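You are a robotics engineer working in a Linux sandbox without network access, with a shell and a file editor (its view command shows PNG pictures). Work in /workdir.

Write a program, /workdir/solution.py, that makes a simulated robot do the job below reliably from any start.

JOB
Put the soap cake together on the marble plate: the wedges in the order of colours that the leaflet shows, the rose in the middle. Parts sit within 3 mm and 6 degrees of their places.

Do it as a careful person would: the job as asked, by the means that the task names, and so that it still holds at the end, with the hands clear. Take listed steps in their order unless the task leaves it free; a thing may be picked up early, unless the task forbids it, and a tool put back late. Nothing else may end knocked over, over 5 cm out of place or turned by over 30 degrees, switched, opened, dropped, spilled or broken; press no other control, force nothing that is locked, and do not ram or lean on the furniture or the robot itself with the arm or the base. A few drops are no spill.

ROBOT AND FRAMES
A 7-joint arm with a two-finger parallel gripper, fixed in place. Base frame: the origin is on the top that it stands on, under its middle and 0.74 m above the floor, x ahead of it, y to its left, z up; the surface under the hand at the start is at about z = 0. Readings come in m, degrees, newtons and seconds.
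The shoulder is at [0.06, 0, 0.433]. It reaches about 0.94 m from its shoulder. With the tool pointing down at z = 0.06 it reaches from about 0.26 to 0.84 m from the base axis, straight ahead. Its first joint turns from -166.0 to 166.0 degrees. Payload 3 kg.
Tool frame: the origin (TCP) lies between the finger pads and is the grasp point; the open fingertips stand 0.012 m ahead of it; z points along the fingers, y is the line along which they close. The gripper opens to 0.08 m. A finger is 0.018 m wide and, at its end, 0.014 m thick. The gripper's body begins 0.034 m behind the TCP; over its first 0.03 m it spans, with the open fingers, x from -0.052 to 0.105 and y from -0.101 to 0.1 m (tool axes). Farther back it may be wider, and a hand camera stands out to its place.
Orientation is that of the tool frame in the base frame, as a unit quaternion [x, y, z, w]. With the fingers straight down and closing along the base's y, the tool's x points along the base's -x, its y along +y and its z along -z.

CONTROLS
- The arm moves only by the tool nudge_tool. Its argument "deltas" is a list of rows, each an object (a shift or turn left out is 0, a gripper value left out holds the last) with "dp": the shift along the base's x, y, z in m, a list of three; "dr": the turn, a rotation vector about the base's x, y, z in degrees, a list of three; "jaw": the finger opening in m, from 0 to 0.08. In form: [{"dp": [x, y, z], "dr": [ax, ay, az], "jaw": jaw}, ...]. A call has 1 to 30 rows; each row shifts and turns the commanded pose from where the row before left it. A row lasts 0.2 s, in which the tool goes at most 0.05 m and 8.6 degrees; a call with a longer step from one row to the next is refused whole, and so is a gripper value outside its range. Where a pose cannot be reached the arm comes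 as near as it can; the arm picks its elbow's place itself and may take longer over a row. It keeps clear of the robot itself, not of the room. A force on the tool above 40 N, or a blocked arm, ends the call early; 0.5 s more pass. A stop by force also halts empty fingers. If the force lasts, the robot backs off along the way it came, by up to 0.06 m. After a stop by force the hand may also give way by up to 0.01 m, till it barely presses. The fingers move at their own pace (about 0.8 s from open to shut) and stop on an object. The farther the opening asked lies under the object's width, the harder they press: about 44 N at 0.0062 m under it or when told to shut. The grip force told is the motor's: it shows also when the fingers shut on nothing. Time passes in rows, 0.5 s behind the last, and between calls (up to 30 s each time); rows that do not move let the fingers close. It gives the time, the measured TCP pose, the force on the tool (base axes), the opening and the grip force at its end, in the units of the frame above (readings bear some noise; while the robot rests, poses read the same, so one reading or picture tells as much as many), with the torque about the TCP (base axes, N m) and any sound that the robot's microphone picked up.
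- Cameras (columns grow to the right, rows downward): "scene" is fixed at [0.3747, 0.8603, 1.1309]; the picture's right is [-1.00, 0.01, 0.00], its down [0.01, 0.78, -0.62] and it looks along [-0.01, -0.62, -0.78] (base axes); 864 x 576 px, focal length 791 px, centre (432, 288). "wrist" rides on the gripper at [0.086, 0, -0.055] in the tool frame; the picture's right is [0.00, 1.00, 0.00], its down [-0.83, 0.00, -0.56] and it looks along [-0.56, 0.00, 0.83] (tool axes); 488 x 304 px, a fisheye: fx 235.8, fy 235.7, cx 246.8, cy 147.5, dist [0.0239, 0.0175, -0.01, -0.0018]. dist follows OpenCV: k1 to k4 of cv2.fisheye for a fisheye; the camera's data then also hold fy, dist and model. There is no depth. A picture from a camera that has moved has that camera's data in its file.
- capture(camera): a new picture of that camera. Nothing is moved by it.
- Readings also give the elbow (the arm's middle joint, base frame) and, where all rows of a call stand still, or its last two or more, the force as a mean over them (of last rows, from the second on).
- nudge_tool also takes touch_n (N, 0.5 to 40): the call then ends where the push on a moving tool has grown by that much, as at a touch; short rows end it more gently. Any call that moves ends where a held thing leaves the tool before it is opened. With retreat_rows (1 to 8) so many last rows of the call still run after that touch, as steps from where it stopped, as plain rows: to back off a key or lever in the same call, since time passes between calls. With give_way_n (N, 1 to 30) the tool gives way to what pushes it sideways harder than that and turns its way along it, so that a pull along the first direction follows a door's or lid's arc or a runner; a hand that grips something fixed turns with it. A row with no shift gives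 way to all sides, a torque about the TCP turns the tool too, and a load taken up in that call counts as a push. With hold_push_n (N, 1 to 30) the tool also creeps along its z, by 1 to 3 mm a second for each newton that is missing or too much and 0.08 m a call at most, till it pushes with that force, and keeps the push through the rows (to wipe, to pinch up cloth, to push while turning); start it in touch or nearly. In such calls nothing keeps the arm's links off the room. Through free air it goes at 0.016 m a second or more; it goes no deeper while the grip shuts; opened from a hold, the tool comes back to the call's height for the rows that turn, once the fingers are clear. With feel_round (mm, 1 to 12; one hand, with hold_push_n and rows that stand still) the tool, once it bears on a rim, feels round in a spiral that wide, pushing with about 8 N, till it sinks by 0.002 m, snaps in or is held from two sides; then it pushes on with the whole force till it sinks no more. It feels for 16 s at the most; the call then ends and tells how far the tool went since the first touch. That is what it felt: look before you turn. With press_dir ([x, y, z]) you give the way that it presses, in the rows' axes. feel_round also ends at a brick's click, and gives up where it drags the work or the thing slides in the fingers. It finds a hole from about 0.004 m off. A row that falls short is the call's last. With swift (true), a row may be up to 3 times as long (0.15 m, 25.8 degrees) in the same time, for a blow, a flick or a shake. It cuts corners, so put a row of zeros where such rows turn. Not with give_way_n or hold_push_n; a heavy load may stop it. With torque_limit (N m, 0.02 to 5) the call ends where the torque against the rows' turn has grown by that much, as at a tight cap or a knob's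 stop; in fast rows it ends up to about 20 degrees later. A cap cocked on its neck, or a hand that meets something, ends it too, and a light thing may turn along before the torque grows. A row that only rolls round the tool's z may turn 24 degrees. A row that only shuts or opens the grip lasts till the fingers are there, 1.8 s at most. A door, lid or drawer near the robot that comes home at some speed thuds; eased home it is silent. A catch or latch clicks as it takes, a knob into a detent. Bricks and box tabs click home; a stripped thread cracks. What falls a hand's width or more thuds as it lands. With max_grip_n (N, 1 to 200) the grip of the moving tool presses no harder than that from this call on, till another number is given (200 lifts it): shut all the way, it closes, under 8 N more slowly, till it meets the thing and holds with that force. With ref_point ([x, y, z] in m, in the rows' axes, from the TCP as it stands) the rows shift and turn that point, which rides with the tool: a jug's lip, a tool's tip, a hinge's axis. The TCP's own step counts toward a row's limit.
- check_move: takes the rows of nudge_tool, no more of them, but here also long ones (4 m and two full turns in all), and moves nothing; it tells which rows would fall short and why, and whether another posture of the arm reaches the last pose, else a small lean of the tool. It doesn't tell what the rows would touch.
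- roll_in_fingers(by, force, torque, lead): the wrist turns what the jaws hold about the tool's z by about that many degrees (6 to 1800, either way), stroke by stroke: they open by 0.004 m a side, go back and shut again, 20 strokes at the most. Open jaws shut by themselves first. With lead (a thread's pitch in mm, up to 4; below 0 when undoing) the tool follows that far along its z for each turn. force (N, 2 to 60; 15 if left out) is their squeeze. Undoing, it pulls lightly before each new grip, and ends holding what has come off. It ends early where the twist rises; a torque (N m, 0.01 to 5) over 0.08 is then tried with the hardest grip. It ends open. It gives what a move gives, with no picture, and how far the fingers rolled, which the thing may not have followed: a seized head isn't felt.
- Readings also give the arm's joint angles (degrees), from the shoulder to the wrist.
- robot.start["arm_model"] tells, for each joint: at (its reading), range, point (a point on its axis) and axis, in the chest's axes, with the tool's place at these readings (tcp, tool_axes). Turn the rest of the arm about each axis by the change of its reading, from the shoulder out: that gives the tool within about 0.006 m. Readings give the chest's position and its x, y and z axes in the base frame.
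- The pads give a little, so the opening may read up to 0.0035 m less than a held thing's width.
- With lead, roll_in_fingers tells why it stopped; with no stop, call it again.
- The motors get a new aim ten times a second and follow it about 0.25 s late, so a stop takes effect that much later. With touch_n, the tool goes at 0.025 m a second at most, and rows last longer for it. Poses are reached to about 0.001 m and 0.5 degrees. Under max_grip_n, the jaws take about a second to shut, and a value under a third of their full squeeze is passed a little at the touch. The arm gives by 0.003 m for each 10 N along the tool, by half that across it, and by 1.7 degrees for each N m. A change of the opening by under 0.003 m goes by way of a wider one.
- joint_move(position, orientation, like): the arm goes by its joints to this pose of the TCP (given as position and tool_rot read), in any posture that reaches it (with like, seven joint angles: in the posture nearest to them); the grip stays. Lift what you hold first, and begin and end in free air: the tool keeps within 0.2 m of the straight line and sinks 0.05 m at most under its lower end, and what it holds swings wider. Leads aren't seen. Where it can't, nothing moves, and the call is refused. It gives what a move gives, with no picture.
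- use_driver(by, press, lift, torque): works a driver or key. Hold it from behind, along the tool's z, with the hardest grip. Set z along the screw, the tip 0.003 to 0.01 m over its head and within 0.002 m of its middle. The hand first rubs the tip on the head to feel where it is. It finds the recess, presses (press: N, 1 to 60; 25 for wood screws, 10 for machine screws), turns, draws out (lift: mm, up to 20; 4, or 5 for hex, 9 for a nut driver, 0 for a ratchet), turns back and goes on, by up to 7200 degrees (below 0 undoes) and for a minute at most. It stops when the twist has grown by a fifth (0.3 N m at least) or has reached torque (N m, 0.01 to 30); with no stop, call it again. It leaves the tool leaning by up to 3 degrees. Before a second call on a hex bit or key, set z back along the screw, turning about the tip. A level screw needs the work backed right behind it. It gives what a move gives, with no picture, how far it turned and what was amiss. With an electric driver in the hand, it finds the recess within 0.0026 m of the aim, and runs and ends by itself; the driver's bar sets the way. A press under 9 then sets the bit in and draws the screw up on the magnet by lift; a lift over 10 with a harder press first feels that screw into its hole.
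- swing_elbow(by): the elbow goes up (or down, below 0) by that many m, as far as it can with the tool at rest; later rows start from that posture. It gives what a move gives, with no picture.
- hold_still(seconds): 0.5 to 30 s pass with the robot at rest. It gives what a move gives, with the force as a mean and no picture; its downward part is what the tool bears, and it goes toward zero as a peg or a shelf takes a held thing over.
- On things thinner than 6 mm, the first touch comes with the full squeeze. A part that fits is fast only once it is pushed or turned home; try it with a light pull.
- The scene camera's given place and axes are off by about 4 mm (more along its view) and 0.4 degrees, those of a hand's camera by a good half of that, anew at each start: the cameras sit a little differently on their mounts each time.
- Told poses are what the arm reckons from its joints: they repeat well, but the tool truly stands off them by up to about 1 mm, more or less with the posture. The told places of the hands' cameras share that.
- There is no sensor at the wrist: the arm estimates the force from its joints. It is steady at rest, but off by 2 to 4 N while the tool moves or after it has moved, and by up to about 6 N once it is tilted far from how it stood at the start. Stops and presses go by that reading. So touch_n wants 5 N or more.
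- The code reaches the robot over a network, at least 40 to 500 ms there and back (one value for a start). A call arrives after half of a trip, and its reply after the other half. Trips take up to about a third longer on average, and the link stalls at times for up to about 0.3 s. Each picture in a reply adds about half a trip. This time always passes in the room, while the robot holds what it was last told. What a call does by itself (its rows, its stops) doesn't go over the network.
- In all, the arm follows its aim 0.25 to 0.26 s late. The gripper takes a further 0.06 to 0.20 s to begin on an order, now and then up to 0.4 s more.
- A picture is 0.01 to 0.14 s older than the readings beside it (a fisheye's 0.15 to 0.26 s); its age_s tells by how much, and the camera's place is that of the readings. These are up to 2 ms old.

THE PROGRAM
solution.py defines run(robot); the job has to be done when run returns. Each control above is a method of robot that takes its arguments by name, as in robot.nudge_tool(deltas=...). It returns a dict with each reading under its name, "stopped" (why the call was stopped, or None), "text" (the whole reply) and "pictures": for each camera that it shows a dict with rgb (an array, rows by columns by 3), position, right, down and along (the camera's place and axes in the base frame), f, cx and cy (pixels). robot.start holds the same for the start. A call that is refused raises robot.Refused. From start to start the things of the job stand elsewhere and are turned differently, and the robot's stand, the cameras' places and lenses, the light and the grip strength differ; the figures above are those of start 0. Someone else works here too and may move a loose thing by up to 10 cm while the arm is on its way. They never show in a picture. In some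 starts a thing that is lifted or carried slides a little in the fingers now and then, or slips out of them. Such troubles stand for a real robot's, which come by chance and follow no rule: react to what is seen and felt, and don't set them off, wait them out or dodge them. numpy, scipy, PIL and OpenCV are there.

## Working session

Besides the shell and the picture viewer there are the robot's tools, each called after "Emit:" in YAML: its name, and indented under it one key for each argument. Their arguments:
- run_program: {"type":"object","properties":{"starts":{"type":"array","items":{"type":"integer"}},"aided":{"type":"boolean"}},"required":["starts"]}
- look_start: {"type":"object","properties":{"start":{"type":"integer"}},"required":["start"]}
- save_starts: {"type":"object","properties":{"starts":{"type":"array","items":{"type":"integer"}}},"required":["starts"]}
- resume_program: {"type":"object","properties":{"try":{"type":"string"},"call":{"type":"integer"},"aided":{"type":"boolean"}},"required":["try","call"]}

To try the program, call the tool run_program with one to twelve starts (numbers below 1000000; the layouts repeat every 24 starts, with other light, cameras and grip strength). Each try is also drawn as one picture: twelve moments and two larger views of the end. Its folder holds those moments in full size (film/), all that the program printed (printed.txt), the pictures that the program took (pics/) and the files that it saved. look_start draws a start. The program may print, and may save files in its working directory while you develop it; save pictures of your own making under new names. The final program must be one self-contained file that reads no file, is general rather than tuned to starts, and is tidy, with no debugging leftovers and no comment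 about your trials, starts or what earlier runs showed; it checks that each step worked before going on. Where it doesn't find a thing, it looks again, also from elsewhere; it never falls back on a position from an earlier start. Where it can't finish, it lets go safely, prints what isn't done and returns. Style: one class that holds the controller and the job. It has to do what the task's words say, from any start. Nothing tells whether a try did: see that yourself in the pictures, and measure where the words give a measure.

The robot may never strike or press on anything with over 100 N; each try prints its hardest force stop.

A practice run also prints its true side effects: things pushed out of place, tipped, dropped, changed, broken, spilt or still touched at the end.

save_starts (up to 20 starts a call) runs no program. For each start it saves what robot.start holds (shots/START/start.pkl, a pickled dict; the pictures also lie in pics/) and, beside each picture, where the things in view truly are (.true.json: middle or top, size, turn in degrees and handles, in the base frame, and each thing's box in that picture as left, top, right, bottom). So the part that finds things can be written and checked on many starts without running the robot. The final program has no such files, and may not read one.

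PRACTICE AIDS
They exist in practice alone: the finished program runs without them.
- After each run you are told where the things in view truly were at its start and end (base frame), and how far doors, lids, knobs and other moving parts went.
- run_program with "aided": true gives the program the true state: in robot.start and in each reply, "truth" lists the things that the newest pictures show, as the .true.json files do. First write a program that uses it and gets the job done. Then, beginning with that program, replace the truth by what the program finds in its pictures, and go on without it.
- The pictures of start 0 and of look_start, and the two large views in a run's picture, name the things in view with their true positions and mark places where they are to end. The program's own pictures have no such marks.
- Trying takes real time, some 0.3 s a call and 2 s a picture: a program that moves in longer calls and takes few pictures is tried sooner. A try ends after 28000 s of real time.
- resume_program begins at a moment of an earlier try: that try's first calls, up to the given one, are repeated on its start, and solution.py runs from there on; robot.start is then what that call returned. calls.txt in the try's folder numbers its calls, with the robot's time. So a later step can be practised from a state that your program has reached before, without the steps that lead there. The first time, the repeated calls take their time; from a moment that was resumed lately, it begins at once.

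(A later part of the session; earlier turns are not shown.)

```bash
cd /workdir && ls && cat build.sh && wc -l src/* && cat src/a_head.py src/b_class.py
```

```text
__pycache__
bench.py
build.sh
data.py
drop.py
drops1.py
drops2.py
e1.py
ed.py
explib.py
final.py
g1.py
g2.py
kin0.py
m10.npy
mont.py
o1.txt
o2.txt
off1.py
off2.py
off3.py
off4.py
old_final.py
pics
qs.npz
replay.py
runs
shots
slides.py
solution.py
src
st3.pkl
start0
t1.py
t10.py
t11.py
t12.py
t13.py
t14.py
t15.py
t16.py
t17.py
t18.py
t19.py
t2.py
t20.py
t21.py
t22.py
t23.py
t24.py
t25.py
t26.py
t27.py
t28.py
t29.py
t3.py
t30.py
t31.py
t32.py
t33.py
t34.py
t4.py
t5.py
t6.py
t7.py
t8.py
t9.py
v
vis0.py
#!/bin/bash
cd /workdir
cat src/[a-g]_*.py > final.py
if [ "$1" = final ]; then cp final.py solution.py; else cat final.py src/z_dev.py $1 > solution.py; fi
python3 -m py_compile solution.py
  461 src/a_head.py
   47 src/b_class.py
  116 src/c_kin.py
  485 src/d_see.py
  181 src/e_plan.py
   71 src/f_move.py
  312 src/g_job.py
   80 src/z_dev.py
 1753 total
"""Puts the soap cake together on the marble plate, as the leaflet shows it.

Things are found by fitting their shapes to the pictures: roughly in the scene camera, finely in
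the wrist camera. Poses are 4 x 4 matrices in the base frame; lengths are in m, angles in degrees.
"""
import itertools
from types import SimpleNamespace as Record

import cv2
import numpy as np
from scipy.linalg import block_diag
from scipy.spatial import ConvexHull
from scipy.spatial.distance import cdist
from scipy.spatial.transform import Rotation

COLOURS = ("pink", "purple", "yellow", "black")
COUNTS = dict({colour: 2 for colour in COLOURS}, rose=1)

# Each tint is a stretch in the plane of log(red / green) and log(blue / green), with grey at 0.
TINTS = {
    "table": ((-0.17, -0.17), (-0.32, -0.32)),
    "grey": ((-0.01, 0.03), (0.06, -0.14)),
    "pink": ((0.23, 0.02), (0.58, 0.06)),
    "purple": ((0.09, 0.20), (0.28, 0.62)),
    "yellow": ((0.08, -0.46), (0.30, -1.60)),
    "rose": ((0.85, 0.10), (2.00, 0.40)),
}
TABLE_TINT = -0.21

# The parts. A wedge's x axis points from its narrow face to its round one.
WEDGE_OUTLINE = np.array([(-0.024, 0.009), (-0.024, -0.009)]
                         + [(0.024 - 0.0051 * t * t, 0.027 * t) for t in np.linspace(-1, 1, 10)])
WEDGE_TOP = 0.044
DOLLOP = (0.0078, 0.0)
DOLLOP_TOP = 0.058
PLATE_FLOOR = 0.016
RIB_TOP = 0.024
POCKET_RADIUS = 0.052

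# The leaflet, and places on it as (right of its middle, up from its lower edge).
LEAFLET_SIZE = (0.42, 0.30)
LEAFLET_LEAN = 30.0
LEAFLET_DEPTH = 0.20
LEAFLET_FOOT = 0.003
PLAN_VIEW = (0.1505, 0.0625)
FINISHED_VIEW = (0.05, 0.075)
STEP_ICONS = ((-0.016, 0.255), (0.085, 0.255), (0.187, 0.256), (-0.116, 0.124))

# The robot's own body. Boxes are (x, y, z) ranges: the hand's in the tool frame.
HAND_BOXES = (
    ((-0.022, 0.022), (-0.102, 0.102), (-0.060, -0.034)),
    ((-0.032, 0.032), (-0.104, 0.104), (-0.125, -0.060)),
    ((-0.052, -0.020), (-0.020, 0.020), (-0.080, -0.034)),
    ((0.068, 0.105), (-0.018, 0.018), (-0.080, -0.034)),
    ((0.020, 0.070), (-0.008, 0.008), (-0.105, -0.058)),
)
MOUNT_BOX = ((-0.20, 0.15), (-0.135, 0.21), (0.07, 0.10))
COLUMNS = ((0.06, 0.0, 0.075, 0.10, 0.36), (0.0, 0.0, 0.09, 0.0, 0.17), (-0.15, 0.165, 0.04, 0.10, 1.0))
SHOULDER_SIDE = 0.07
SHOULDER_RADIUS = 0.085

# The first six joints of postures to start from, the first joint counted from the way to the work.
POSTURES = ((0, 30, 0, 110, 0, 50), (-80, 50, 65, 150, -55, 60), (80, 50, -65, 150, 55, 60),
            (-40, 20, 30, 160, -110, 10), (40, 20, -30, 160, 110, 10))

# How far a fit may move a thing: standard deviations of its shift (m) and its turn (rad).
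RESTING = (0.02, 0.02, 0.0004, 0.002, 0.002, 0.3)
ROUND = (0.02, 0.02, 0.0006, 0.002, 0.002, 1e-6)
LEANING = (0.02, 0.02, 0.002, 0.005, 0.005, 0.1)
LOOSE = (0.005, 0.005, 0.005, 0.1, 0.1, 0.1)
SLIDING = (0.003, 0.0001, 0.003, 0.002, 0.06, 0.002)
SEATED = (0.0004, 0.0004, 0.0002, 0.002, 0.002, 0.01)
FIXED = (1e-6,) * 6
WIDE_SEARCH = (10, 8, 6, 4, 2, 2)
WRIST_RANGE = 0.42

# Handling.
GRIP_FORCE = 15.0
PINCH_OPENING = 0.04
TOUCH_FORCE = 10.0
FINGER_ROOM = 0.006
HOVER_HEIGHT = 0.095
CLUTTER_HEIGHT = 0.075

# The job gives up after so many steps, or failed steps, in which no further part got into its seat.
MOST_STEPS = 60
MOST_TROUBLES = 10


class Trouble(Exception):
    """A step did not work; the job looks again and goes on from what it then finds."""


def pose(position=(0, 0, 0), turn=(0, 0, 0)):
    """Poses from positions and rotation vectors."""
    position, turn = np.broadcast_arrays(np.asarray(position, float), np.asarray(turn, float))
    result = np.zeros(position.shape[:-1] + (4, 4))
    matrices = Rotation.from_rotvec(np.radians(turn).reshape(-1, 3)).as_matrix()
    result[..., :3, :3] = matrices.reshape(position.shape + (3,))
    result[..., :3, 3] = position
    result[..., 3, 3] = 1
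    return result


def standing(x, y, yaw, z=0.0):
    """Upright poses."""
    x, y, yaw, z = np.broadcast_arrays(x, y, yaw, z)
    return pose(np.stack([x, y, z], -1), np.multiply.outer(yaw, (0, 0, 1)))


def grid(*axes):
    """All combinations of the axes' values, as one flat array for each axis."""
    return [values.ravel() for values in np.meshgrid(*axes, indexing="ij")]


def carried(poses, points):
    """Points given in the frames of the poses, in the base frame."""
    return points @ np.swapaxes(poses[..., :3, :3], -1, -2) + poses[..., None, :3, 3]


def unit(vectors):
    return vectors / (np.linalg.norm(vectors, axis=-1, keepdims=True) + 1e-12)


def turn_between(start, end):
    """The rotation vector, about the base's axes, that takes one pose's axes to another's."""
    turn = end[..., :3, :3] @ np.swapaxes(start[..., :3, :3], -1, -2)
    return Rotation.from_matrix(turn).as_rotvec(degrees=True)


def distance(first, second):
    return np.linalg.norm(first[..., :3, 3] - second[..., :3, 3], axis=-1)


def angle_between(first, second):
    return np.linalg.norm(turn_between(first, second), axis=-1)


def shifted(poses, by):
    """Poses moved along the base's axes."""
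    return pose(by) @ poses


def approach(tools):
    """The way from above the clutter down to each pose of the tool, midway between its z and the plumb line."""
    way = tools[..., :3, 2] - (0, 0, 1)
    way = way - tools[..., :3, 1] * (way * tools[..., :3, 1]).sum(-1, keepdims=True)
    return way * HOVER_HEIGHT / np.maximum(-way[..., 2:], 0.5)


def tilt(poses):
    return np.degrees(np.arccos(np.clip(poses[..., 2, 2], -1, 1)))


def heading(poses):
    return np.degrees(np.arctan2(poses[..., 1, 0], poses[..., 0, 0]))


def circle(radius, count, centre=(0, 0)):
    angles = np.arange(count) * 2 * np.pi / count
    return radius * np.stack([np.cos(angles), np.sin(angles)], 1) + centre


def at_height(outline, z):
    return np.column_stack([outline, np.full(len(outline), z)])


def spread(length, step):
    """Evenly spread shares of a length, about a step apart."""
    count = max(1, round(length / step))
    return (np.arange(count) + 0.5) / count


def box_points(box, step):
    """Points on the faces of a box."""
    axes = [np.linspace(low, high, int(np.ceil((high - low) / step)) + 1) for low, high in box]
    points = np.stack(grid(*axes), 1)
    return points[np.isclose(points[:, :, None], np.array(box)).any((1, 2))]


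def finger_boxes(gap):
    side = gap / 2
    boxes = [((-0.009, 0.009), (side, side + 0.015), (-0.011, 0.012)),
             ((-0.011, 0.011), (side + 0.002, side + 0.028), (-0.036, -0.011))]
    return boxes + [(x, (-y[1], -y[0]), z) for x, y, z in boxes]


def solid(rings, paints, step, creases=()):
    """Samples of the faces and edges of a convex solid that is stacked from outlines.

    rings are (outline, height) from the bottom up; paints name the bands between them and the top.
    An edge sample has the normals of its two faces; creases lists the rings that show as lines
    even where they are no part of the silhouette.
    """
    rings = [at_height(outline, z) for outline, z in rings]
    ahead = [np.roll(ring, -1, 0) - ring for ring in rings]
    up = np.tile((0.0, 0.0, 1.0), (len(rings[0]), 1))
    normals = [-up] + [unit(np.cross(a + b, high - low))
                       for low, high, a, b in zip(rings, rings[1:], ahead, ahead[1:])] + [up]
    faces, edges = [], []
    for level, ring in enumerate(rings):
        for i, (corner, side) in enumerate(zip(ring, ahead[level])):
            length = np.linalg.norm(side)
            below, above = normals[level][i], normals[level + 1][i]
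            edges += [(corner + t * side, unit(side), below, above, level in creases)
                      for t in spread(length, step / 2)]
            if level + 1 < len(rings):
                rise = rings[level + 1][i] - corner
                height = np.linalg.norm(rise)
                edges += [(corner + t * rise, unit(rise), normals[level + 1][i - 1], above, False)
                          for t in spread(height, step / 2)]
                cells = list(itertools.product(spread(length, step), spread(height, step)))
                faces += [(corner + s * side + t * rise, above * length * height / len(cells), paints[level])
                          for s, t in cells]
    for ring, normal in ((rings[0], -up[0]), (rings[-1], up[0])):
        outline = ring[:, :2].astype(np.float32)
        axes = [low + spread(high - low, step) * (high - low) for low, high in zip(outline.min(0), outline.max(0))]
        inside = [p for p in zip(*grid(*axes)) if cv2.pointPolygonTest(outline, p, False) > 0]
        faces += [((*p, ring[0, 2]), normal * cv2.contourArea(outline) / len(inside), paints[-1]) for p in inside]
    return Record(corners=np.vstack(rings), faces=faces, edges=edges)


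def shape(body, crown, radius, grips=(), rests=((0, 0, -1),)):
    """A thing's shape: the body gives the edges to fit; rests are the ways down when it lies still."""
    solids = [body] + crown
    corners = np.vstack([s.corners for s in solids])
    points, areas, paints = (np.array(column) for column in zip(*sum((s.faces for s in solids), [])))
    cap = crown[0].corners
    under_cap = np.linalg.norm(points[:, :2] - cap[:, :2].mean(0), axis=1) < np.ptp(cap[:, 0]) / 2
    shown = ~(under_cap & np.isclose(points[:, 2], cap[0, 2]))
    points, areas, paints = points[shown], areas[shown], paints[shown]
    edges = [np.array(column) for column in zip(*body.edges)]
    middle = np.array([0, 0, corners[:, 2].max() * 0.4])
    lying = []
    for down in unit(np.array(rests, float)):
        turn = Rotation.align_vectors([(0, 0, -1)], [down])[0]
        x, y, _ = turn.apply(middle)
        lying.append(pose((-x, -y, (corners @ down).max()), turn.as_rotvec(degrees=True)))
    cloud = np.vstack([corners, edges[0], points])
    cloud = cloud[np.unique(np.round(cloud / 0.006), axis=0, return_index=True)[1]]
    return Record(solids=solids, corners=corners, points=points, areas=areas, paints=paints, edges=edges,
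                  middle=middle, radius=radius, rests=np.array(lying), cloud=cloud,
                  grips=[np.concatenate(column) for column in zip(*grips)])


def grips_across(outline, heights, price=0.0, steepest=180, square=()):
    """Ways to close the fingers across a prism: the tool's poses in its frame, the openings, the costs.

    heights are those of the fingertips. A grip costs more the more the prism would slide out of it
    or twist in it. The square ones, at the given angles, serve to set the part into its seat.
    """
    rim = np.vstack([a + np.outer(spread(np.linalg.norm(b - a), 0.0004), b - a)
                     for a, b in zip(outline, np.roll(outline, -1, 0))])
    tips, levels = grid(np.arange(-steepest, steepest + 1, 10), heights)
    lifts = levels + 0.012 * np.abs(np.cos(np.radians(tips))) + 0.009 * np.abs(np.sin(np.radians(tips)))
    middle = (rim.min(0) + rim.max(0)) / 2
    poses, openings, costs, fitting = [], [], [], []
    for angle, offset in zip(*grid(np.arange(0, 360, 7.5), np.arange(-6, 7) * 0.002)):
        frame = standing(*middle, angle - 90) @ pose(turn=(0, 180, 0))
        across, along = ((rim - middle) @ frame[:2, :2] - (offset, 0)).T
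        on_pad, near_pad = np.abs(across) < 0.005, np.abs(across) < 0.009
        low, high = along[on_pad].min(), along[on_pad].max()
        slide = max(along[near_pad].max() - high, low - along[near_pad].min()) / 0.004
        first, second = (across[on_pad & (np.abs(along - end) < 0.0003)] for end in (low, high))
        twist = max(first.min() - second.max(), second.min() - first.max(), 0) / (high - low)
        opening = 2 * (np.abs(along - (low + high) / 2).max() + FINGER_ROOM)
        if slide < 0.2 and twist < 0.15 and opening < 0.08:
            poses.append(frame @ pose(np.outer(lifts, (0, 0, -1)) + (offset, (low + high) / 2, 0), np.outer(tips, (0, 1, 0))))
            openings.append(np.full(len(tips), opening))
            costs.append(price + 3 * slide + 3 * twist + 40 * abs(offset) + 20 * np.abs(levels - heights[0]))
            fitting.append((tips == 0) & (levels >= heights[0]) & (offset == 0) & (angle in square))
    return [np.concatenate(column) for column in (poses, openings, costs, fitting)]


def grips_along(spot, height, price):
    """Ways to close the fingers on the foot and the tip of a part that lies, given like those across it."""
    turns, sides = grid(np.arange(0, 360, 7.5), (-90, 90))
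    poses = standing(*spot, turns, height / 2) @ pose(turn=np.outer(sides, (1, 0, 0))) @ pose((0, 0, -0.003))
    return [poses] + [np.full(len(poses), value) for value in (height + 2 * FINGER_ROOM, price, False)]


def wedge_shape():
    body = solid([(WEDGE_OUTLINE, z) for z in (0, 0.015, 0.0217, WEDGE_TOP)],
                 ("body", "cream", "body", "body"), 0.005, creases=(1, 2, 3))
    dollop = solid([(circle(r, 8, DOLLOP), z) for r, z in ((0.0105, WEDGE_TOP), (0.009, 0.049), (0.002, DOLLOP_TOP))],
                   ("cream",) * 3, 0.005)
    grips = [grips_across(WEDGE_OUTLINE, (0.020, 0.029, 0.010, 0.002), square=(0, 180)),
             grips_across(circle(0.009, 24, DOLLOP), (WEDGE_TOP + 0.002,), price=0.8, steepest=40,
                          square=range(0, 360, 15)),
             grips_along(DOLLOP, DOLLOP_TOP, price=0.5)]
    return shape(body, [dollop], 0.027, grips,
                 ((0, 0, -1), (-0.387, 0.922, 0), (-0.387, -0.922, 0), (1, 0, 0), (-1, 0, 0), (-0.45, 0, 0.9)))


def rose_shape():
    body = solid([(circle(r, 36), z) for r, z in ((0.021, 0.008), (0.026, 0.012), (0.026, 0.047), (0.0235, 0.05))],
                 ("cream",) * 4, 0.006)
    bloom = solid([(circle(r, 12), z) for r, z in ((0.017, 0.05), (0.0205, 0.06), (0.017, 0.069))],
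                  ("body",) * 3, 0.005)
    peg = solid([(circle(0.013, 8), z) for z in (0, 0.008)], ("cream",) * 2, 0.02)
    peg.faces = []
    grips = [grips_across(circle(0.0205, 48), (0.0525,), steepest=50, square=range(0, 360, 15)),
             grips_across(circle(0.026, 48), (0.030, 0.020, 0.012))]
    return shape(body, [bloom, peg], 0.026, grips, ((0, 0, -1), (1, 0, 0), (0, 0, 1)))


def plate_shape():
    body = solid([(circle(0.0957, 96), z) for z in (0, 0.0154)], ("marble",) * 2, 0.012)
    ribs = solid([(circle(0.083, 48), z) for z in (PLATE_FLOOR, RIB_TOP)], ("marble",) * 2, 0.02)
    ribs.faces = []
    return shape(body, [ribs], 0.096)


def on_leaflet(spots):
    """Places on the leaflet's face in its frame, whose origin is the middle of its lower edge."""
    across, up = np.moveaxis(np.asarray(spots, float), -1, 0)
    lean = np.radians(LEAFLET_LEAN)
    return np.stack([across, up * np.sin(lean), up * np.cos(lean)], -1)


def leaflet_shape():
    width, height = LEAFLET_SIZE
    corners = on_leaflet([(-width / 2, 0), (width / 2, 0), (width / 2, height), (-width / 2, height)])
    normal = unit(np.cross(corners[1] - corners[0], corners[2] - corners[1]))
    edges = [(a + t * (b - a), unit(b - a), normal, -normal, False)
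             for a, b in zip(corners, np.roll(corners, -1, 0)) for t in spread(np.linalg.norm(b - a), 0.01)]
    face = on_leaflet(np.stack(grid(np.linspace(-width / 2, width / 2, 29), np.linspace(0, height, 21)), 1))
    rim = face[np.abs(face[:, 0]) > width / 2 - 0.001]
    stand = [rim + t * (rim * (1, 0, 0) + (0, LEAFLET_DEPTH, 0) - rim) for t in (0.25, 0.5, 0.75, 1)]
    tiles = [on_leaflet(np.stack(grid((u, u + width / 6), (v, v + height / 3)), 1))
             for u, v in zip(*grid(np.arange(-3, 3) * width / 6, np.arange(3) * height / 3))]
    tiles = [Record(corners=np.vstack([tile, tile - 0.003 * normal])) for tile in tiles]
    return Record(solids=tiles, edges=[np.array(column) for column in zip(*edges)], cloud=np.vstack([face] + stand))


def tint_maps(rgb, balance):
    """For each tint, how likely each pixel is to have it; balance is the table's colour."""
    image = np.log(cv2.GaussianBlur(rgb, (0, 0), 0.7) + 6) - np.log(balance + 6)
    u, v = (image[..., channel] - image[..., 1] + TABLE_TINT for channel in (0, 2))
    misses = []
    for (u0, v0), (u1, v1) in TINTS.values():
        du, dv = u1 - u0, v1 - v0
        share = np.clip(((u - u0) * du + (v - v0) * dv) / (du * du + dv * dv), 0, 1)
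        misses.append(np.hypot(u - u0 - share * du, v - v0 - share * dv))
    odds = np.exp((np.min(misses, 0) - misses) / 0.025)
    maps = dict(zip(TINTS, (odds / odds.sum(0)).astype(np.float32)))
    small = cv2.resize(np.dstack([maps["table"] * image[..., 1], maps["table"]]).astype(np.float32), None,
                       fx=0.125, fy=0.125, interpolation=cv2.INTER_AREA)
    light = cv2.resize(cv2.GaussianBlur(small, (0, 0), 4), u.shape[::-1])
    bright = np.clip((image[..., 1] - light[..., 0] / (light[..., 1] + 0.02) + 0.25) / 0.4, 0, 1).astype(np.float32)
    maps.update(black=maps["grey"] * (1 - bright), white=maps["grey"] * bright, plate=1 - maps["table"])
    return maps


def name_colours(inks):
    """Names printed colours, equally many of each, by comparing their logarithms; None if that is not clear."""
    names, count = np.full(len(inks), "black", object), len(inks) // len(COLOURS)
    for name, hue in (("yellow", (0, 1, -1)), ("purple", (0, -1, 1)), ("pink", (1.4, -1, 0))):
        scores = np.where(names == "black", inks @ hue, -99)
        order = np.argsort(-scores)
        if not inks.all() or scores[order[count - 1]] - scores[order[count]] < 0.15:
            return None
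        names[order[:count]] = name
    return list(names)


def told_pose(picture):
    axes = Rotation.from_matrix(np.column_stack([picture["right"], picture["down"], picture["along"]]))
    return pose(picture["position"], axes.as_rotvec(degrees=True))


def camera_pose(view):
    return view.told @ view.mount.pose


def project(view, points):
    """Pixels of points."""
    camera = camera_pose(view)
    x, y, z = np.moveaxis((points - camera[:3, 3]) @ camera[:3, :3], -1, 0)
    if view.distortion is None:
        scale = 1 / np.maximum(z, 0.02)
    else:
        off_axis = np.hypot(x, y) + 1e-9
        angle = np.minimum(np.arctan2(off_axis, z), 1.5)
        scale = angle * np.polyval([*view.distortion[::-1], 1], angle * angle) / off_axis
    return np.stack([x * scale, y * scale], -1) * view.focal + view.centre


def look_up(image, pixels):
    """An image's values at the nearest pixels; 0 outside it."""
    column, row = np.moveaxis(np.rint(pixels).astype(int), -1, 0)
    height, width = image.shape
    inside = (column >= 0) & (column < width) & (row >= 0) & (row < height)
    return image[np.clip(row, 0, height - 1), np.clip(column, 0, width - 1)] * inside


def blend(image, pixels):
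    """An image's values between its pixels, for a two-dimensional array of them."""
    return cv2.remap(image, pixels.astype(np.float32), None, cv2.INTER_LINEAR, borderMode=cv2.BORDER_REPLICATE)


def in_sight(view, depths, points):
    """Which points lie in the picture and in front of what the depth map holds."""
    away = np.linalg.norm(points - camera_pose(view)[:3, 3], axis=-1)
    return look_up(depths, project(view, points)) > away


def cover(view, depths, pieces):
    """Draws convex pieces, each given by its corners, into a depth map at their nearest depth."""
    eye = camera_pose(view)[:3, 3]
    layer = np.full_like(depths, 9.0)
    ranked = [(np.linalg.norm(corners - eye, axis=1).min(), corners) for corners in pieces]
    for depth, corners in sorted(ranked, key=lambda entry: -entry[0]):
        pixels = project(view, corners)
        if (np.abs(pixels - view.centre) < view.centre + 30).all(1).any():
            hull = cv2.convexHull(np.rint(pixels).astype(np.int32))
            cv2.fillConvexPoly(layer, hull, float(depth))
            cv2.polylines(layer, [hull], True, float(depth), 3)
    return np.minimum(depths, layer)


def pixel_rays(view):
    """The direction in which each pixel looks, in the camera's axes."""
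    rows, columns = np.indices(view.rgb.shape[:2])
    flat = (np.dstack([columns, rows]) - view.centre) / view.focal
    off_axis = np.linalg.norm(flat, axis=-1, keepdims=True)
    angle = np.arctan(off_axis)
    if view.distortion is not None:
        angles = np.linspace(0, 1.4, 100)
        angle = np.interp(off_axis, angles * np.polyval([*view.distortion[::-1], 1], angles * angles), angles)
    return np.dstack([unit(flat) * np.sin(angle), np.cos(angle)]).astype(np.float32)


def depth_map(view, pieces):
    """The depth map of convex pieces, found ray by ray."""
    camera = camera_pose(view)
    depths = np.full(view.rgb.shape[:2], 9.0, np.float32)
    for corners in pieces:
        inside = cover(view, np.full_like(depths, 9.0), [corners]) < 9
        corners = (corners - camera[:3, 3]) @ camera[:3, :3]
        planes = ConvexHull(corners).equations
        planes = np.unique(planes[planes[:, 3] > 0].round(6), axis=0).astype(np.float32)
        entries = planes[:, 3] / np.maximum(-view.rays[inside] @ planes[:, :3].T, 1e-6)
        farthest = np.linalg.norm(corners, axis=1).max()
        depths[inside] = np.minimum(depths[inside], np.minimum(entries.max(1, initial=0), farthest))
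    return depths


def edge_offsets(image, pixels, normals, reach):
    """How far along each normal the nearest strong edge lies, in pixels, and how strong it is."""
    steps = np.arange(-reach - 1.5, reach + 1.6, 0.5)
    lines = pixels[:, None] + steps[:, None] * normals[:, None]
    profiles = sum(blend(image, lines + side * normals[:, None, ::-1] * (1, -1)) for side in (-1, 0, 1)) / 3
    slopes = np.linalg.norm(profiles[:, 2:] - profiles[:, :-2], axis=-1)
    steps = steps[1:-1]
    peaks = np.zeros_like(slopes)
    peaks[:, 1:-1] = slopes[:, 1:-1] * (slopes[:, 1:-1] >= np.maximum(slopes[:, 2:], slopes[:, :-2]))
    best = np.argmax(peaks * np.exp(-(steps / reach) ** 2), 1)
    strength = peaks[np.arange(len(best)), best]
    weights = np.maximum(slopes - 0.6 * strength[:, None], 0) * (np.abs(steps - steps[best, None]) < 1.6)
    return (weights * steps).sum(1) / (weights.sum(1) + 1e-9), strength


class SoapCake:
    """The controller and the job."""

    def __init__(self, robot):
        self.robot = robot
        self.model = robot.start["arm_model"]
        self.chest = np.array(robot.start["chest position"])
        self.shoulder = self.chest + self.model["point"][0]
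        self.limits = np.array(self.model["range"])
        wedge = wedge_shape()
        self.shapes = dict({colour: wedge for colour in COLOURS},
                           rose=rose_shape(), plate=plate_shape(), leaflet=leaflet_shape())
        self.seats = np.concatenate([standing(0, 0, np.arange(8) * 45.0) @ pose((POCKET_RADIUS, 0, PLATE_FLOOR)),
                                     [pose((0, 0, PLATE_FLOOR))]])
        self.random = np.random.default_rng(0)
        self.table_colour = {}
        self.table = None
        self.overview = None
        self.leaflet = None
        self.plate = None
        self.parts = []
        self.held = None
        self.ring = None
        self.steps = None
        self.lost = set()
        self.phantoms = []
        self.asides = []
        self.failures = []
        self.refused = np.zeros((0, 7))
        self.calibrated = False
        self.plate_measured = False
        self.inspected = False
        self.verified = False
        self.note(robot.start)
        self.mounts = {"scene": Record(pose=np.eye(4)),
                       "wrist": Record(pose=np.linalg.inv(self.tool) @ told_pose(robot.start["pictures"]["wrist"]))}

    def note(self, reply):
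        """Keeps the readings of a reply."""
        self.tool = pose(reply["position"], Rotation.from_quat(reply["tool_rot"]).as_rotvec(degrees=True))
        self.joints = np.array(reply["joint angles"])
        self.gap = reply["finger_gap"]
        if self.held is not None:
            self.held.pose = self.tool @ self.held.in_hand
        return reply
```

```bash
cd /workdir && cat src/g_job.py src/z_dev.py
```

```text
    # ------------------------------------------------------------------ the job

    def get_bearings(self):
        """Finds the leaflet and the plate, moving the arm out of the scene camera's way if need be."""
        out = self.tool[:2, 3] - self.shoulder[:2]
        self.move(shifted(self.tool, (0, 0, max(0.42 - self.tool[2, 3], 0))), step=0.04)
        for turn in (None, 0, 45, -45, 80, -80):
            if turn is not None:
                spot = self.shoulder[:2] + 0.33 * standing(0, 0, turn)[:2, :2] @ unit(out)
                if self.on_table(spot) < 0.05 or not self.view_from(spot, 0.45):
                    continue
            self.survey()
            if self.plate is not None and self.ring and self.steps and not self.missing():
                break
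        if self.plate is None or self.leaflet is None:
            raise Trouble("the plate and the leaflet were not both found")

    def measure_plate(self):
        """Measures the plate from several sides, and with it the leaflet beside it."""
        if not self.calibrated:
            self.plate.pose = standing(*self.plate.pose[:2, 3], heading(self.leaflet.pose))
        views = []
        for turns in ((-90, -70, -110), (0, 20, -20), (100, 80, 120), (170, 150, -150)):
            if self.view_from(self.plate.pose[:2, 3], 0.14, turns):
                was = self.plate.pose
                view = self.inspect()
                views = (views if distance(was, self.plate.pose) < 0.008 else []) + [view] * self.plate.in_view
        if len(views) < 2:
            raise Trouble("the plate could not be measured")
        if not self.calibrated:
            self.calibrate(views)
        self.adjust(views, self.plate, ROUND)
        turn = self.rib_turn(views)
        if turn is None and not any(part.seat is not None for part in self.parts):
            raise Trouble("the plate's ribs could not be made out")
        self.plate.pose = self.plate.pose @ standing(0, 0, turn or 0)
        self.carry_seated()
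        self.plate_measured = True
        if not self.leaflet.measured:
            self.measure_leaflet(views)

    def calibrate(self, views):
        """Corrects the cameras' told places: the wrist camera's by close views of the plate, then the scene's."""
        self.plate.pose = standing(*self.plate.pose[:2, 3], heading(self.plate.pose))
        self.adjust(views, self.plate, (0.02, 0.02, 0.0002, 0.001, 0.001, 1e-6), (0.003,) * 3 + (0.004,) * 3,
                    reaches=(5, 4, 3, 2, 1.5, 1.5, 1.5))
        if self.adjust([self.overview], self.plate, FIXED, (0.01, 0.01) + FIXED[2:], WIDE_SEARCH) < 0.3:
            self.mounts["scene"].pose = np.eye(4)
        self.leaflet.pose = standing(*self.leaflet.pose[:2, 3], heading(self.leaflet.pose), LEAFLET_FOOT)
        self.adjust([self.leaflet.view], self.leaflet, LEANING[:2] + FIXED[:3] + LEANING[5:], reaches=WIDE_SEARCH)
        self.calibrated = True

    def measure_leaflet(self, views):
        """Measures in close views how near to the plate the leaflet stands."""
        leaflet = self.leaflet
        stood = standing(*leaflet.pose[:2, 3], heading(leaflet.pose), LEAFLET_FOOT)
        found = [(0.6, stood)]
        for shift in (0, -0.01, 0.01):
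            leaflet.pose = stood @ pose((0, shift, 0))
            found.append((self.adjust(views, leaflet, LEANING, reaches=WIDE_SEARCH), leaflet.pose))
        support, leaflet.pose = max(found, key=lambda entry: entry[0])
        leaflet.measured = support > 0.6

    def study_leaflet(self):
        """Reads the leaflet with the wrist camera, from several places before it."""
        for across, (back, height) in itertools.product((0.05, 0.14, -0.03), ((0.01, 0.38), (-0.08, 0.26))):
            at = self.leaflet.pose @ pose((across, back, 0))
            facing = heading(at) - 90 - self.azimuth(at)
            if self.view_from(at[:2, 3], height, facing + np.array((0, 25, -25, 50, -50))):
                self.inspect()
            if self.ring and self.steps:
                return
        self.survey()
        raise Trouble("the leaflet could not be read")

    def wanted(self):
        """The kind of part that belongs in each seat; the ring is turned to agree with what sits there."""
        seated = [part for part in self.parts if part.seat is not None]
        rings = [self.ring[turn:] + self.ring[:turn] + ["rose"] for turn in range(8)]
        return max(rings, key=lambda ring: sum(ring[part.seat] == part.kind for part in seated))

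    def loose_parts(self):
        wanted = self.wanted()
        return [part for part in self.parts if part.seat is None or wanted[part.seat] != part.kind]

    def open_seats(self):
        """The seats that are still to be filled, by kind, in the leaflet's order."""
        wanted = self.wanted()
        filled = [part.seat for part in self.parts if part.seat is not None and wanted[part.seat] == part.kind]
        seats = [(kind, [seat for seat in range(9) if wanted[seat] == kind and seat not in filled])
                 for kind in self.steps + ["rose"]]
        return [entry for entry in seats if entry[1]]

    def search(self, kind):
        """Looks for a part that is not where it was: with the scene camera, then all over the table."""
        def found():
            return any(part.kind == kind for part in self.loose_parts())

        self.survey()
        spots = np.stack(grid(np.arange(-0.8, 0.81, 0.2), np.arange(-0.8, 0.81, 0.2)), 1)
        reach = np.linalg.norm(spots - self.shoulder[:2], axis=1)
        spots = list(spots[(reach > 0.22) & (reach < 0.8) & (self.on_table(spots) > 0.03)])
        spots.insert(0, self.tool[:2, 3])
        while spots and not found():
            spot = spots.pop(int(np.argmin([np.linalg.norm(s - self.tool[:2, 3]) for s in spots])))
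            if self.view_from(spot, 0.2) or self.view_from(spot, 0.3):
                self.inspect()
                if not found():
                    self.survey()
            self.lost.add(kind)
        if not found():
            self.phantoms = []
            raise Trouble(f"no loose {kind} part was found")

    def arrived(self, plan):
        """Whether the hand hovers where the plan begins and has had a look; if not, it goes there and looks."""
        if self.inspected and self.hovering(plan.hover):
            return True
        try:
            self.travel(plan.stops)
        except Trouble:
            self.failures.append(plan.tool)
            raise
        self.inspect()
        return False

    def fetch(self, kind, seats):
        """Takes the next part, or first one that is in the way of it."""
        loose = self.loose_parts()
        due = [part for part in loose if part.kind == kind]
        strays = [part for part in loose if self.over_plate(part.pose[:3, 3])]
        if not due:
            self.search(kind)
            return
        plan = self.grasp_plan(strays) if strays else self.grasp_plan(due, seats) or self.grasp_plan(due)
        if plan is None:
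            blocked = strays or due
            near = [part for part in self.parts if all(part is not other for other in blocked)
                    and min(distance(part.pose, other.pose) for other in blocked) < 0.15]
            plan = self.grasp_plan([part for part in near if part.seat is None]) or self.grasp_plan(near)
        if plan is None:
            self.look_again(due[0])
            raise Trouble(f"the {kind} part cannot be reached")
        if self.arrived(plan):
            if not plan.part.in_view:
                self.forget(plan.part)
                raise Trouble(f"the {plan.part.kind} part is not clearly where it was")
            self.pick(plan)

    def look_again(self, part):
        """Has a look at a part from wherever the hand can get near it."""
        out = part.pose[:2, 3] - self.shoulder[:2]
        spot = self.shoulder[:2] + unit(out) * np.clip(np.linalg.norm(out), 0.3, 0.72)
        if self.view_from(spot, 0.18) or self.view_from(spot, 0.3):
            self.inspect()

    def descend(self, target, plan):
        """Goes down gently to a pose on the way of a plan."""
        if not self.move(target, TOUCH_FORCE) and distance(self.tool, target) > 0.004:
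            self.failures.append(plan.tool)
            raise Trouble("the hand was stopped on its way down")

    def pick(self, plan):
        """Comes down on a part, grips it and lifts it."""
        part = plan.part
        if abs(self.gap - plan.gap) > 0.001:
            self.set_jaws(plan.gap)
        self.verified = False
        self.move(plan.hover)
        planned = part.pose
        self.descend(shifted(plan.tool, -0.45 * approach(plan.tool)), plan)
        self.inspect()
        turned = angle_between(planned, part.pose) if part.kind in COLOURS else 0
        if not part.in_view or distance(planned, part.pose) > 0.003 or turned > 5:
            raise Trouble(f"the {part.kind} part is no longer where it was")
        self.descend(plan.tool, plan)
        self.set_jaws(0)
        self.move(self.tool)
        if self.gap < 0.012:
            self.failures.append(plan.tool)
            self.set_jaws(plan.gap)
            raise Trouble(f"the fingers shut without the {part.kind} part")
        part.in_hand, part.for_seat, part.seat = np.linalg.inv(self.tool) @ part.pose, plan.for_seat, None
        part.in_hand[1, 3] = (np.linalg.inv(plan.tool) @ planned)[1, 3]
        self.held = part
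        self.move(shifted(self.tool, -approach(self.tool)))

    def deliver(self, kind, seats):
        """Takes the held part to its seat, or sets it aside to be taken in a better way."""
        part = self.held
        gap = self.gap + 2 * FINGER_ROOM
        strays = [other for other in self.loose_parts() if other is not part and self.over_plate(other.pose[:3, 3])]
        plan = None
        if part.kind == kind and part.for_seat and not strays:
            plan = self.routed(self.seat_plans(part, part.in_hand, gap - 0.004, seats))
        plan = plan or self.routed(self.aside_plans(part, part.in_hand, gap))
        if plan is None:
            raise Trouble(f"there is no place for the {part.kind} part")
        if not self.arrived(plan):
            return
        if plan.seat is None:
            self.move(plan.hover)
            self.move(shifted(plan.tool, (0, 0, -0.001)), TOUCH_FORCE)
            if self.tool[2, 3] > plan.tool[2, 3] + 0.01:
                self.failures.append(plan.tool)
                raise Trouble("the way down to the table was not free")
        elif not self.plate.in_view:
            self.survey()
            self.inspected = False
            raise Trouble("the plate is not clearly where it was")
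        else:
            self.insert(plan)
        self.release(plan.gap, plan.seat)

    def insert(self, plan):
        """Lowers the held part into its seat, lining it up once more just before it enters."""
        entry = shifted(plan.tool, (0, 0, 0.012 if self.held.kind in COLOURS else 0.04))
        self.move(shifted(plan.tool, (0, 0, 0.07)))
        self.descend(entry, plan)
        for _ in range(2):
            if np.linalg.norm(self.tool[:2, 3] - entry[:2, 3]) > 0.0004 or angle_between(self.tool, entry) > 0.6:
                self.move(entry)
        self.move(shifted(plan.tool, (0, 0, -0.0005)), TOUCH_FORCE - 3, step=0.004)
        if self.tool[2, 3] > plan.tool[2, 3] + 0.0045:
            self.failures.append(plan.tool)
            raise Trouble(f"the {self.held.kind} part did not go into its seat")

    def release(self, gap, seat=None):
        """Lets go of the held part, draws back and looks how it stands."""
        part, self.held = self.held, None
        part.seat = seat
        self.asides = self.asides + [part.pose[:2, 3]] if seat is None else []
        self.set_jaws(gap)
        self.move(shifted(self.tool, -approach(self.tool)))
        view = self.inspect()
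        if seat is not None and any(other is part for other in self.parts):
            self.check_seat(view, part, 0.2)
        self.survey()

    def verify(self):
        """Looks at the finished cake from two sides; a part that sits right in neither view counts as loose."""
        views = [self.inspect() for turns in ((0, 30, -30, 60, -60, 90, -90), (180, 150, -150, 120, -120))
                 if self.view_from(self.plate.pose[:2, 3], 0.15, turns)]
        if not views:
            raise Trouble("the hand could not get over the cake to check it")
        self.verified = all([any(self.check_seat(view, part, 0.2) for view in views) for part in self.parts])

    def step(self):
        """Does the next thing that the state of the job calls for."""
        if self.plate is None or self.leaflet is None:
            self.get_bearings()
        elif not self.plate_measured:
            self.measure_plate()
        elif not self.ring or not self.steps:
            self.study_leaflet()
        elif not self.open_seats():
            self.verify()
        elif self.held is not None:
            self.deliver(*self.open_seats()[0])
        else:
            self.fetch(*self.open_seats()[0])

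    def left_to_do(self):
        """The kinds of the parts that are not in their seats, one entry for each part."""
        if self.ring is None or self.steps is None:
            return [kind for kind, count in COUNTS.items() for _ in range(count)]
        return [kind for kind, seats in self.open_seats() for _ in seats]

    def withdraw(self):
        """Sets down whatever the hand still holds and takes the hand well clear of the table."""
        self.rise()
        if self.held is not None:
            gap = self.gap + 2 * FINGER_ROOM
            plan = self.routed(self.aside_plans(self.held, self.held.in_hand, gap))
            if plan is not None:
                self.travel(plan.stops)
            self.move(shifted(self.tool, (0, 0, 0.015 - self.tool[2, 3])) if plan is None else plan.tool, TOUCH_FORCE)
            self.held = None
            self.set_jaws(gap)
            self.rise()
        self.move(shifted(self.tool, (0, 0, max(0.22 - self.tool[2, 3], 0))))

    def run(self):
        """Works step by step; after a step that fails it draws back, looks again and goes on from there."""
        fewest, steps, troubles, shaken = len(self.seats), 0, 0, False
        while not (self.verified and not self.left_to_do()) and steps < MOST_STEPS and troubles < MOST_TROUBLES:
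            steps += 1
            try:
                if shaken:
                    shaken = False
                    self.rise()
                    self.survey()
                    self.inspect()
                self.step()
            except (Trouble, self.robot.Refused) as trouble:
                print(f"Looking again: {trouble}.")
                troubles, shaken = troubles + 1, True
            if len(self.left_to_do()) < fewest:
                fewest, steps, troubles = len(self.left_to_do()), 0, 0
        try:
            self.withdraw()
        except (Trouble, self.robot.Refused) as trouble:
            print(f"The hand could not be taken clear: {trouble}.")
        if self.left_to_do():
            print(f"Not done: these parts are not in their places: {', '.join(self.left_to_do())}.")
        else:
            print("The cake is put together." if self.verified else "Not done: the finished cake could not be checked.")


def run(robot):
    SoapCake(robot).run()


# ---- development wrapper (not part of the final program)
import pickle, time, traceback, builtins
TRACE = []; LIVE = []
def print(*a, **k):
    line = ' '.join(str(x) for x in a); TRACE.append(line)
    if not LIVE: builtins.print(line, **k)
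    elif not line.startswith(('  ', 'PICK', 'REL', 'PLATE')): builtins.print(line[:400] if 'Traceback' not in line else line[-700:])
class Rec:
    def __init__(s, robot):
        s.r = robot; s.start = robot.start; s.Refused = robot.Refused; s.log = [('start', {}, robot.start)]; s.truth = None; s.n = 0
    def __getattr__(s, name):
        def f(**k):
            s.n += 1
            try:
                rep = getattr(s.r, name)(**k)
            except s.r.Refused as e:
                s.log.append((name, k, str(e))); raise
            s.log.append((name, k, rep))
            if name == 'capture': s.truth = rep.get('truth')
            elif rep.get('stopped') and 'as was asked' not in rep['stopped']: print(f"   [{s.n}] stopped: {rep['stopped'][:110]} F={rep.get('wrist_force')}")
            return rep
        return f
def fmt(p): return f"({p[0,3]:.4f},{p[1,3]:.4f},{p[2,3]:.4f} h{heading(p):.1f} t{tilt(p):.1f})"
def snap(s):
    d = {k: v for k, v in s.__dict__.items() if k not in ('robot', 'shapes', 'overview')}
    if s.leaflet is not None: d['leaflet'] = Record(**{k: v for k, v in s.leaflet.__dict__.items() if k != 'view'})
    return pickle.dumps(d)
STATES = {}
class Dev(SoapCake):
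    def look(s, camera):
        STATES[s.robot.n + 1] = snap(s); return super().look(camera)
    def err(s, t):
        T = s.robot.truth
        if not T: return ''
        T = T['things'] if isinstance(T, dict) else T
        T = [x for x in T if (t.kind + ' soap' if t.kind in COLOURS else t.kind) in x['name']]
        if not T: return ''
        c = carried(t.pose, np.array([[0, 0, {'plate': .012, 'rose': .036}.get(t.kind, .029)]]))[0]
        x = min(T, key=lambda x: np.linalg.norm(c - x['centre'])); per = 45 if t.kind == 'plate' else 360
        return f" err{np.round((c - x['centre']) * 1e3, 1).tolist()} {(heading(t.pose) - x['yaw'] + per / 2) % per - per / 2:.1f}d T{x['tilt']}"
    def update(s, view):
        t0 = time.process_time(); before = list(s.parts); super().update(view)
        msg = f"   [{s.robot.n}] {'wrist' if view.close else 'scene'} {time.process_time() - t0:.1f}s"
        msg += ''.join(f" -{p.kind}{fmt(p.pose)}" for p in before if all(p is not q for q in s.parts))
        msg += ''.join(f" +{p.kind}{fmt(p.pose) if s.calibrated else ''}" for p in s.parts if all(p is not q for q in before))
        if s.held is not None: msg += f" held{np.round(s.held.in_hand[:3, 3] * 1e3, 1).tolist()} t{180 - tilt(s.held.in_hand):.1f} q{np.round(getattr(s.held, 'fits', []), 2)}{s.err(s.held)}"
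        if ' +' in msg or ' -' in msg or s.held is not None and view.close: print(msg)
    def check_seat(s, view, part, trust):
        part.verdict = None; r = super().check_seat(view, part, trust)
        if part.verdict is not None: print(f"   seat {part.kind} {part.seat} {np.round(part.verdict, 2)}{s.err(part)}")
        return r
    def measure_plate(s):
        super().measure_plate(); print(f"PLATE [{s.robot.n}] {fmt(s.plate.pose)}{s.err(s.plate)} leaflet {s.leaflet.measured} {s.lerr()}")
    def lerr(s):
        T = s.robot.start.get('truth'); T = T['things'] if isinstance(T, dict) else T
        for L in [x for x in T or [] if 'leaflet' in x['name']]:
            d = np.linalg.inv(standing(*L['centre'][:2], L['yaw']) @ pose((0, -0.0965, 0))) @ s.leaflet.pose
            return np.round(d[:3, 3] * 1e3, 1), round(float(heading(d)), 1)
    def insert(s, plan):
        try: super().insert(plan)
        finally: print(f"   in {plan.seat} off {np.round((s.tool[:3, 3] - plan.tool[:3, 3]) * 1e3, 1)}")
    def pick(s, plan):
        print(f"PICK [{s.robot.n}] {plan.part.kind} {fmt(plan.part.pose)}{s.err(plan.part)} tilt {180 - tilt(plan.tool):.0f} seat={plan.for_seat} open {plan.gap:.3f} q={np.round(s.joints).astype(int).tolist()}")
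        super().pick(plan)
        print(f"   gap {s.gap} in hand{np.round(s.held.in_hand[:3, 3] * 1e3, 1).tolist()}")
    def release(s, gap, seat=None):
        print(f"REL [{s.robot.n}] {s.held.kind} {fmt(s.held.pose)} F={s.robot.log[-1][2]['wrist_force']} clock {s.robot.log[-1][2]['clock']}")
        super().release(gap, seat)
def run(robot):
    rec = Rec(robot); LIVE.append(1)
    try:
        job = Dev(rec); job.run()
        print('END', job.open_seats() if job.ring and job.steps else None, 'cpu', round(time.process_time()), 'mount', np.round(job.mounts['wrist'].pose[:3, 3] * 1e3, 1))
    except Exception:
        print(traceback.format_exc())
    finally:
        open('trace.txt', 'w').write('\n'.join(TRACE) + '\n'); pickle.dump(rec.log, open('log.pkl', 'wb')); pickle.dump(STATES, open('states.pkl', 'wb'))
MOST_STEPS, MOST_TROUBLES = 30, 5
```

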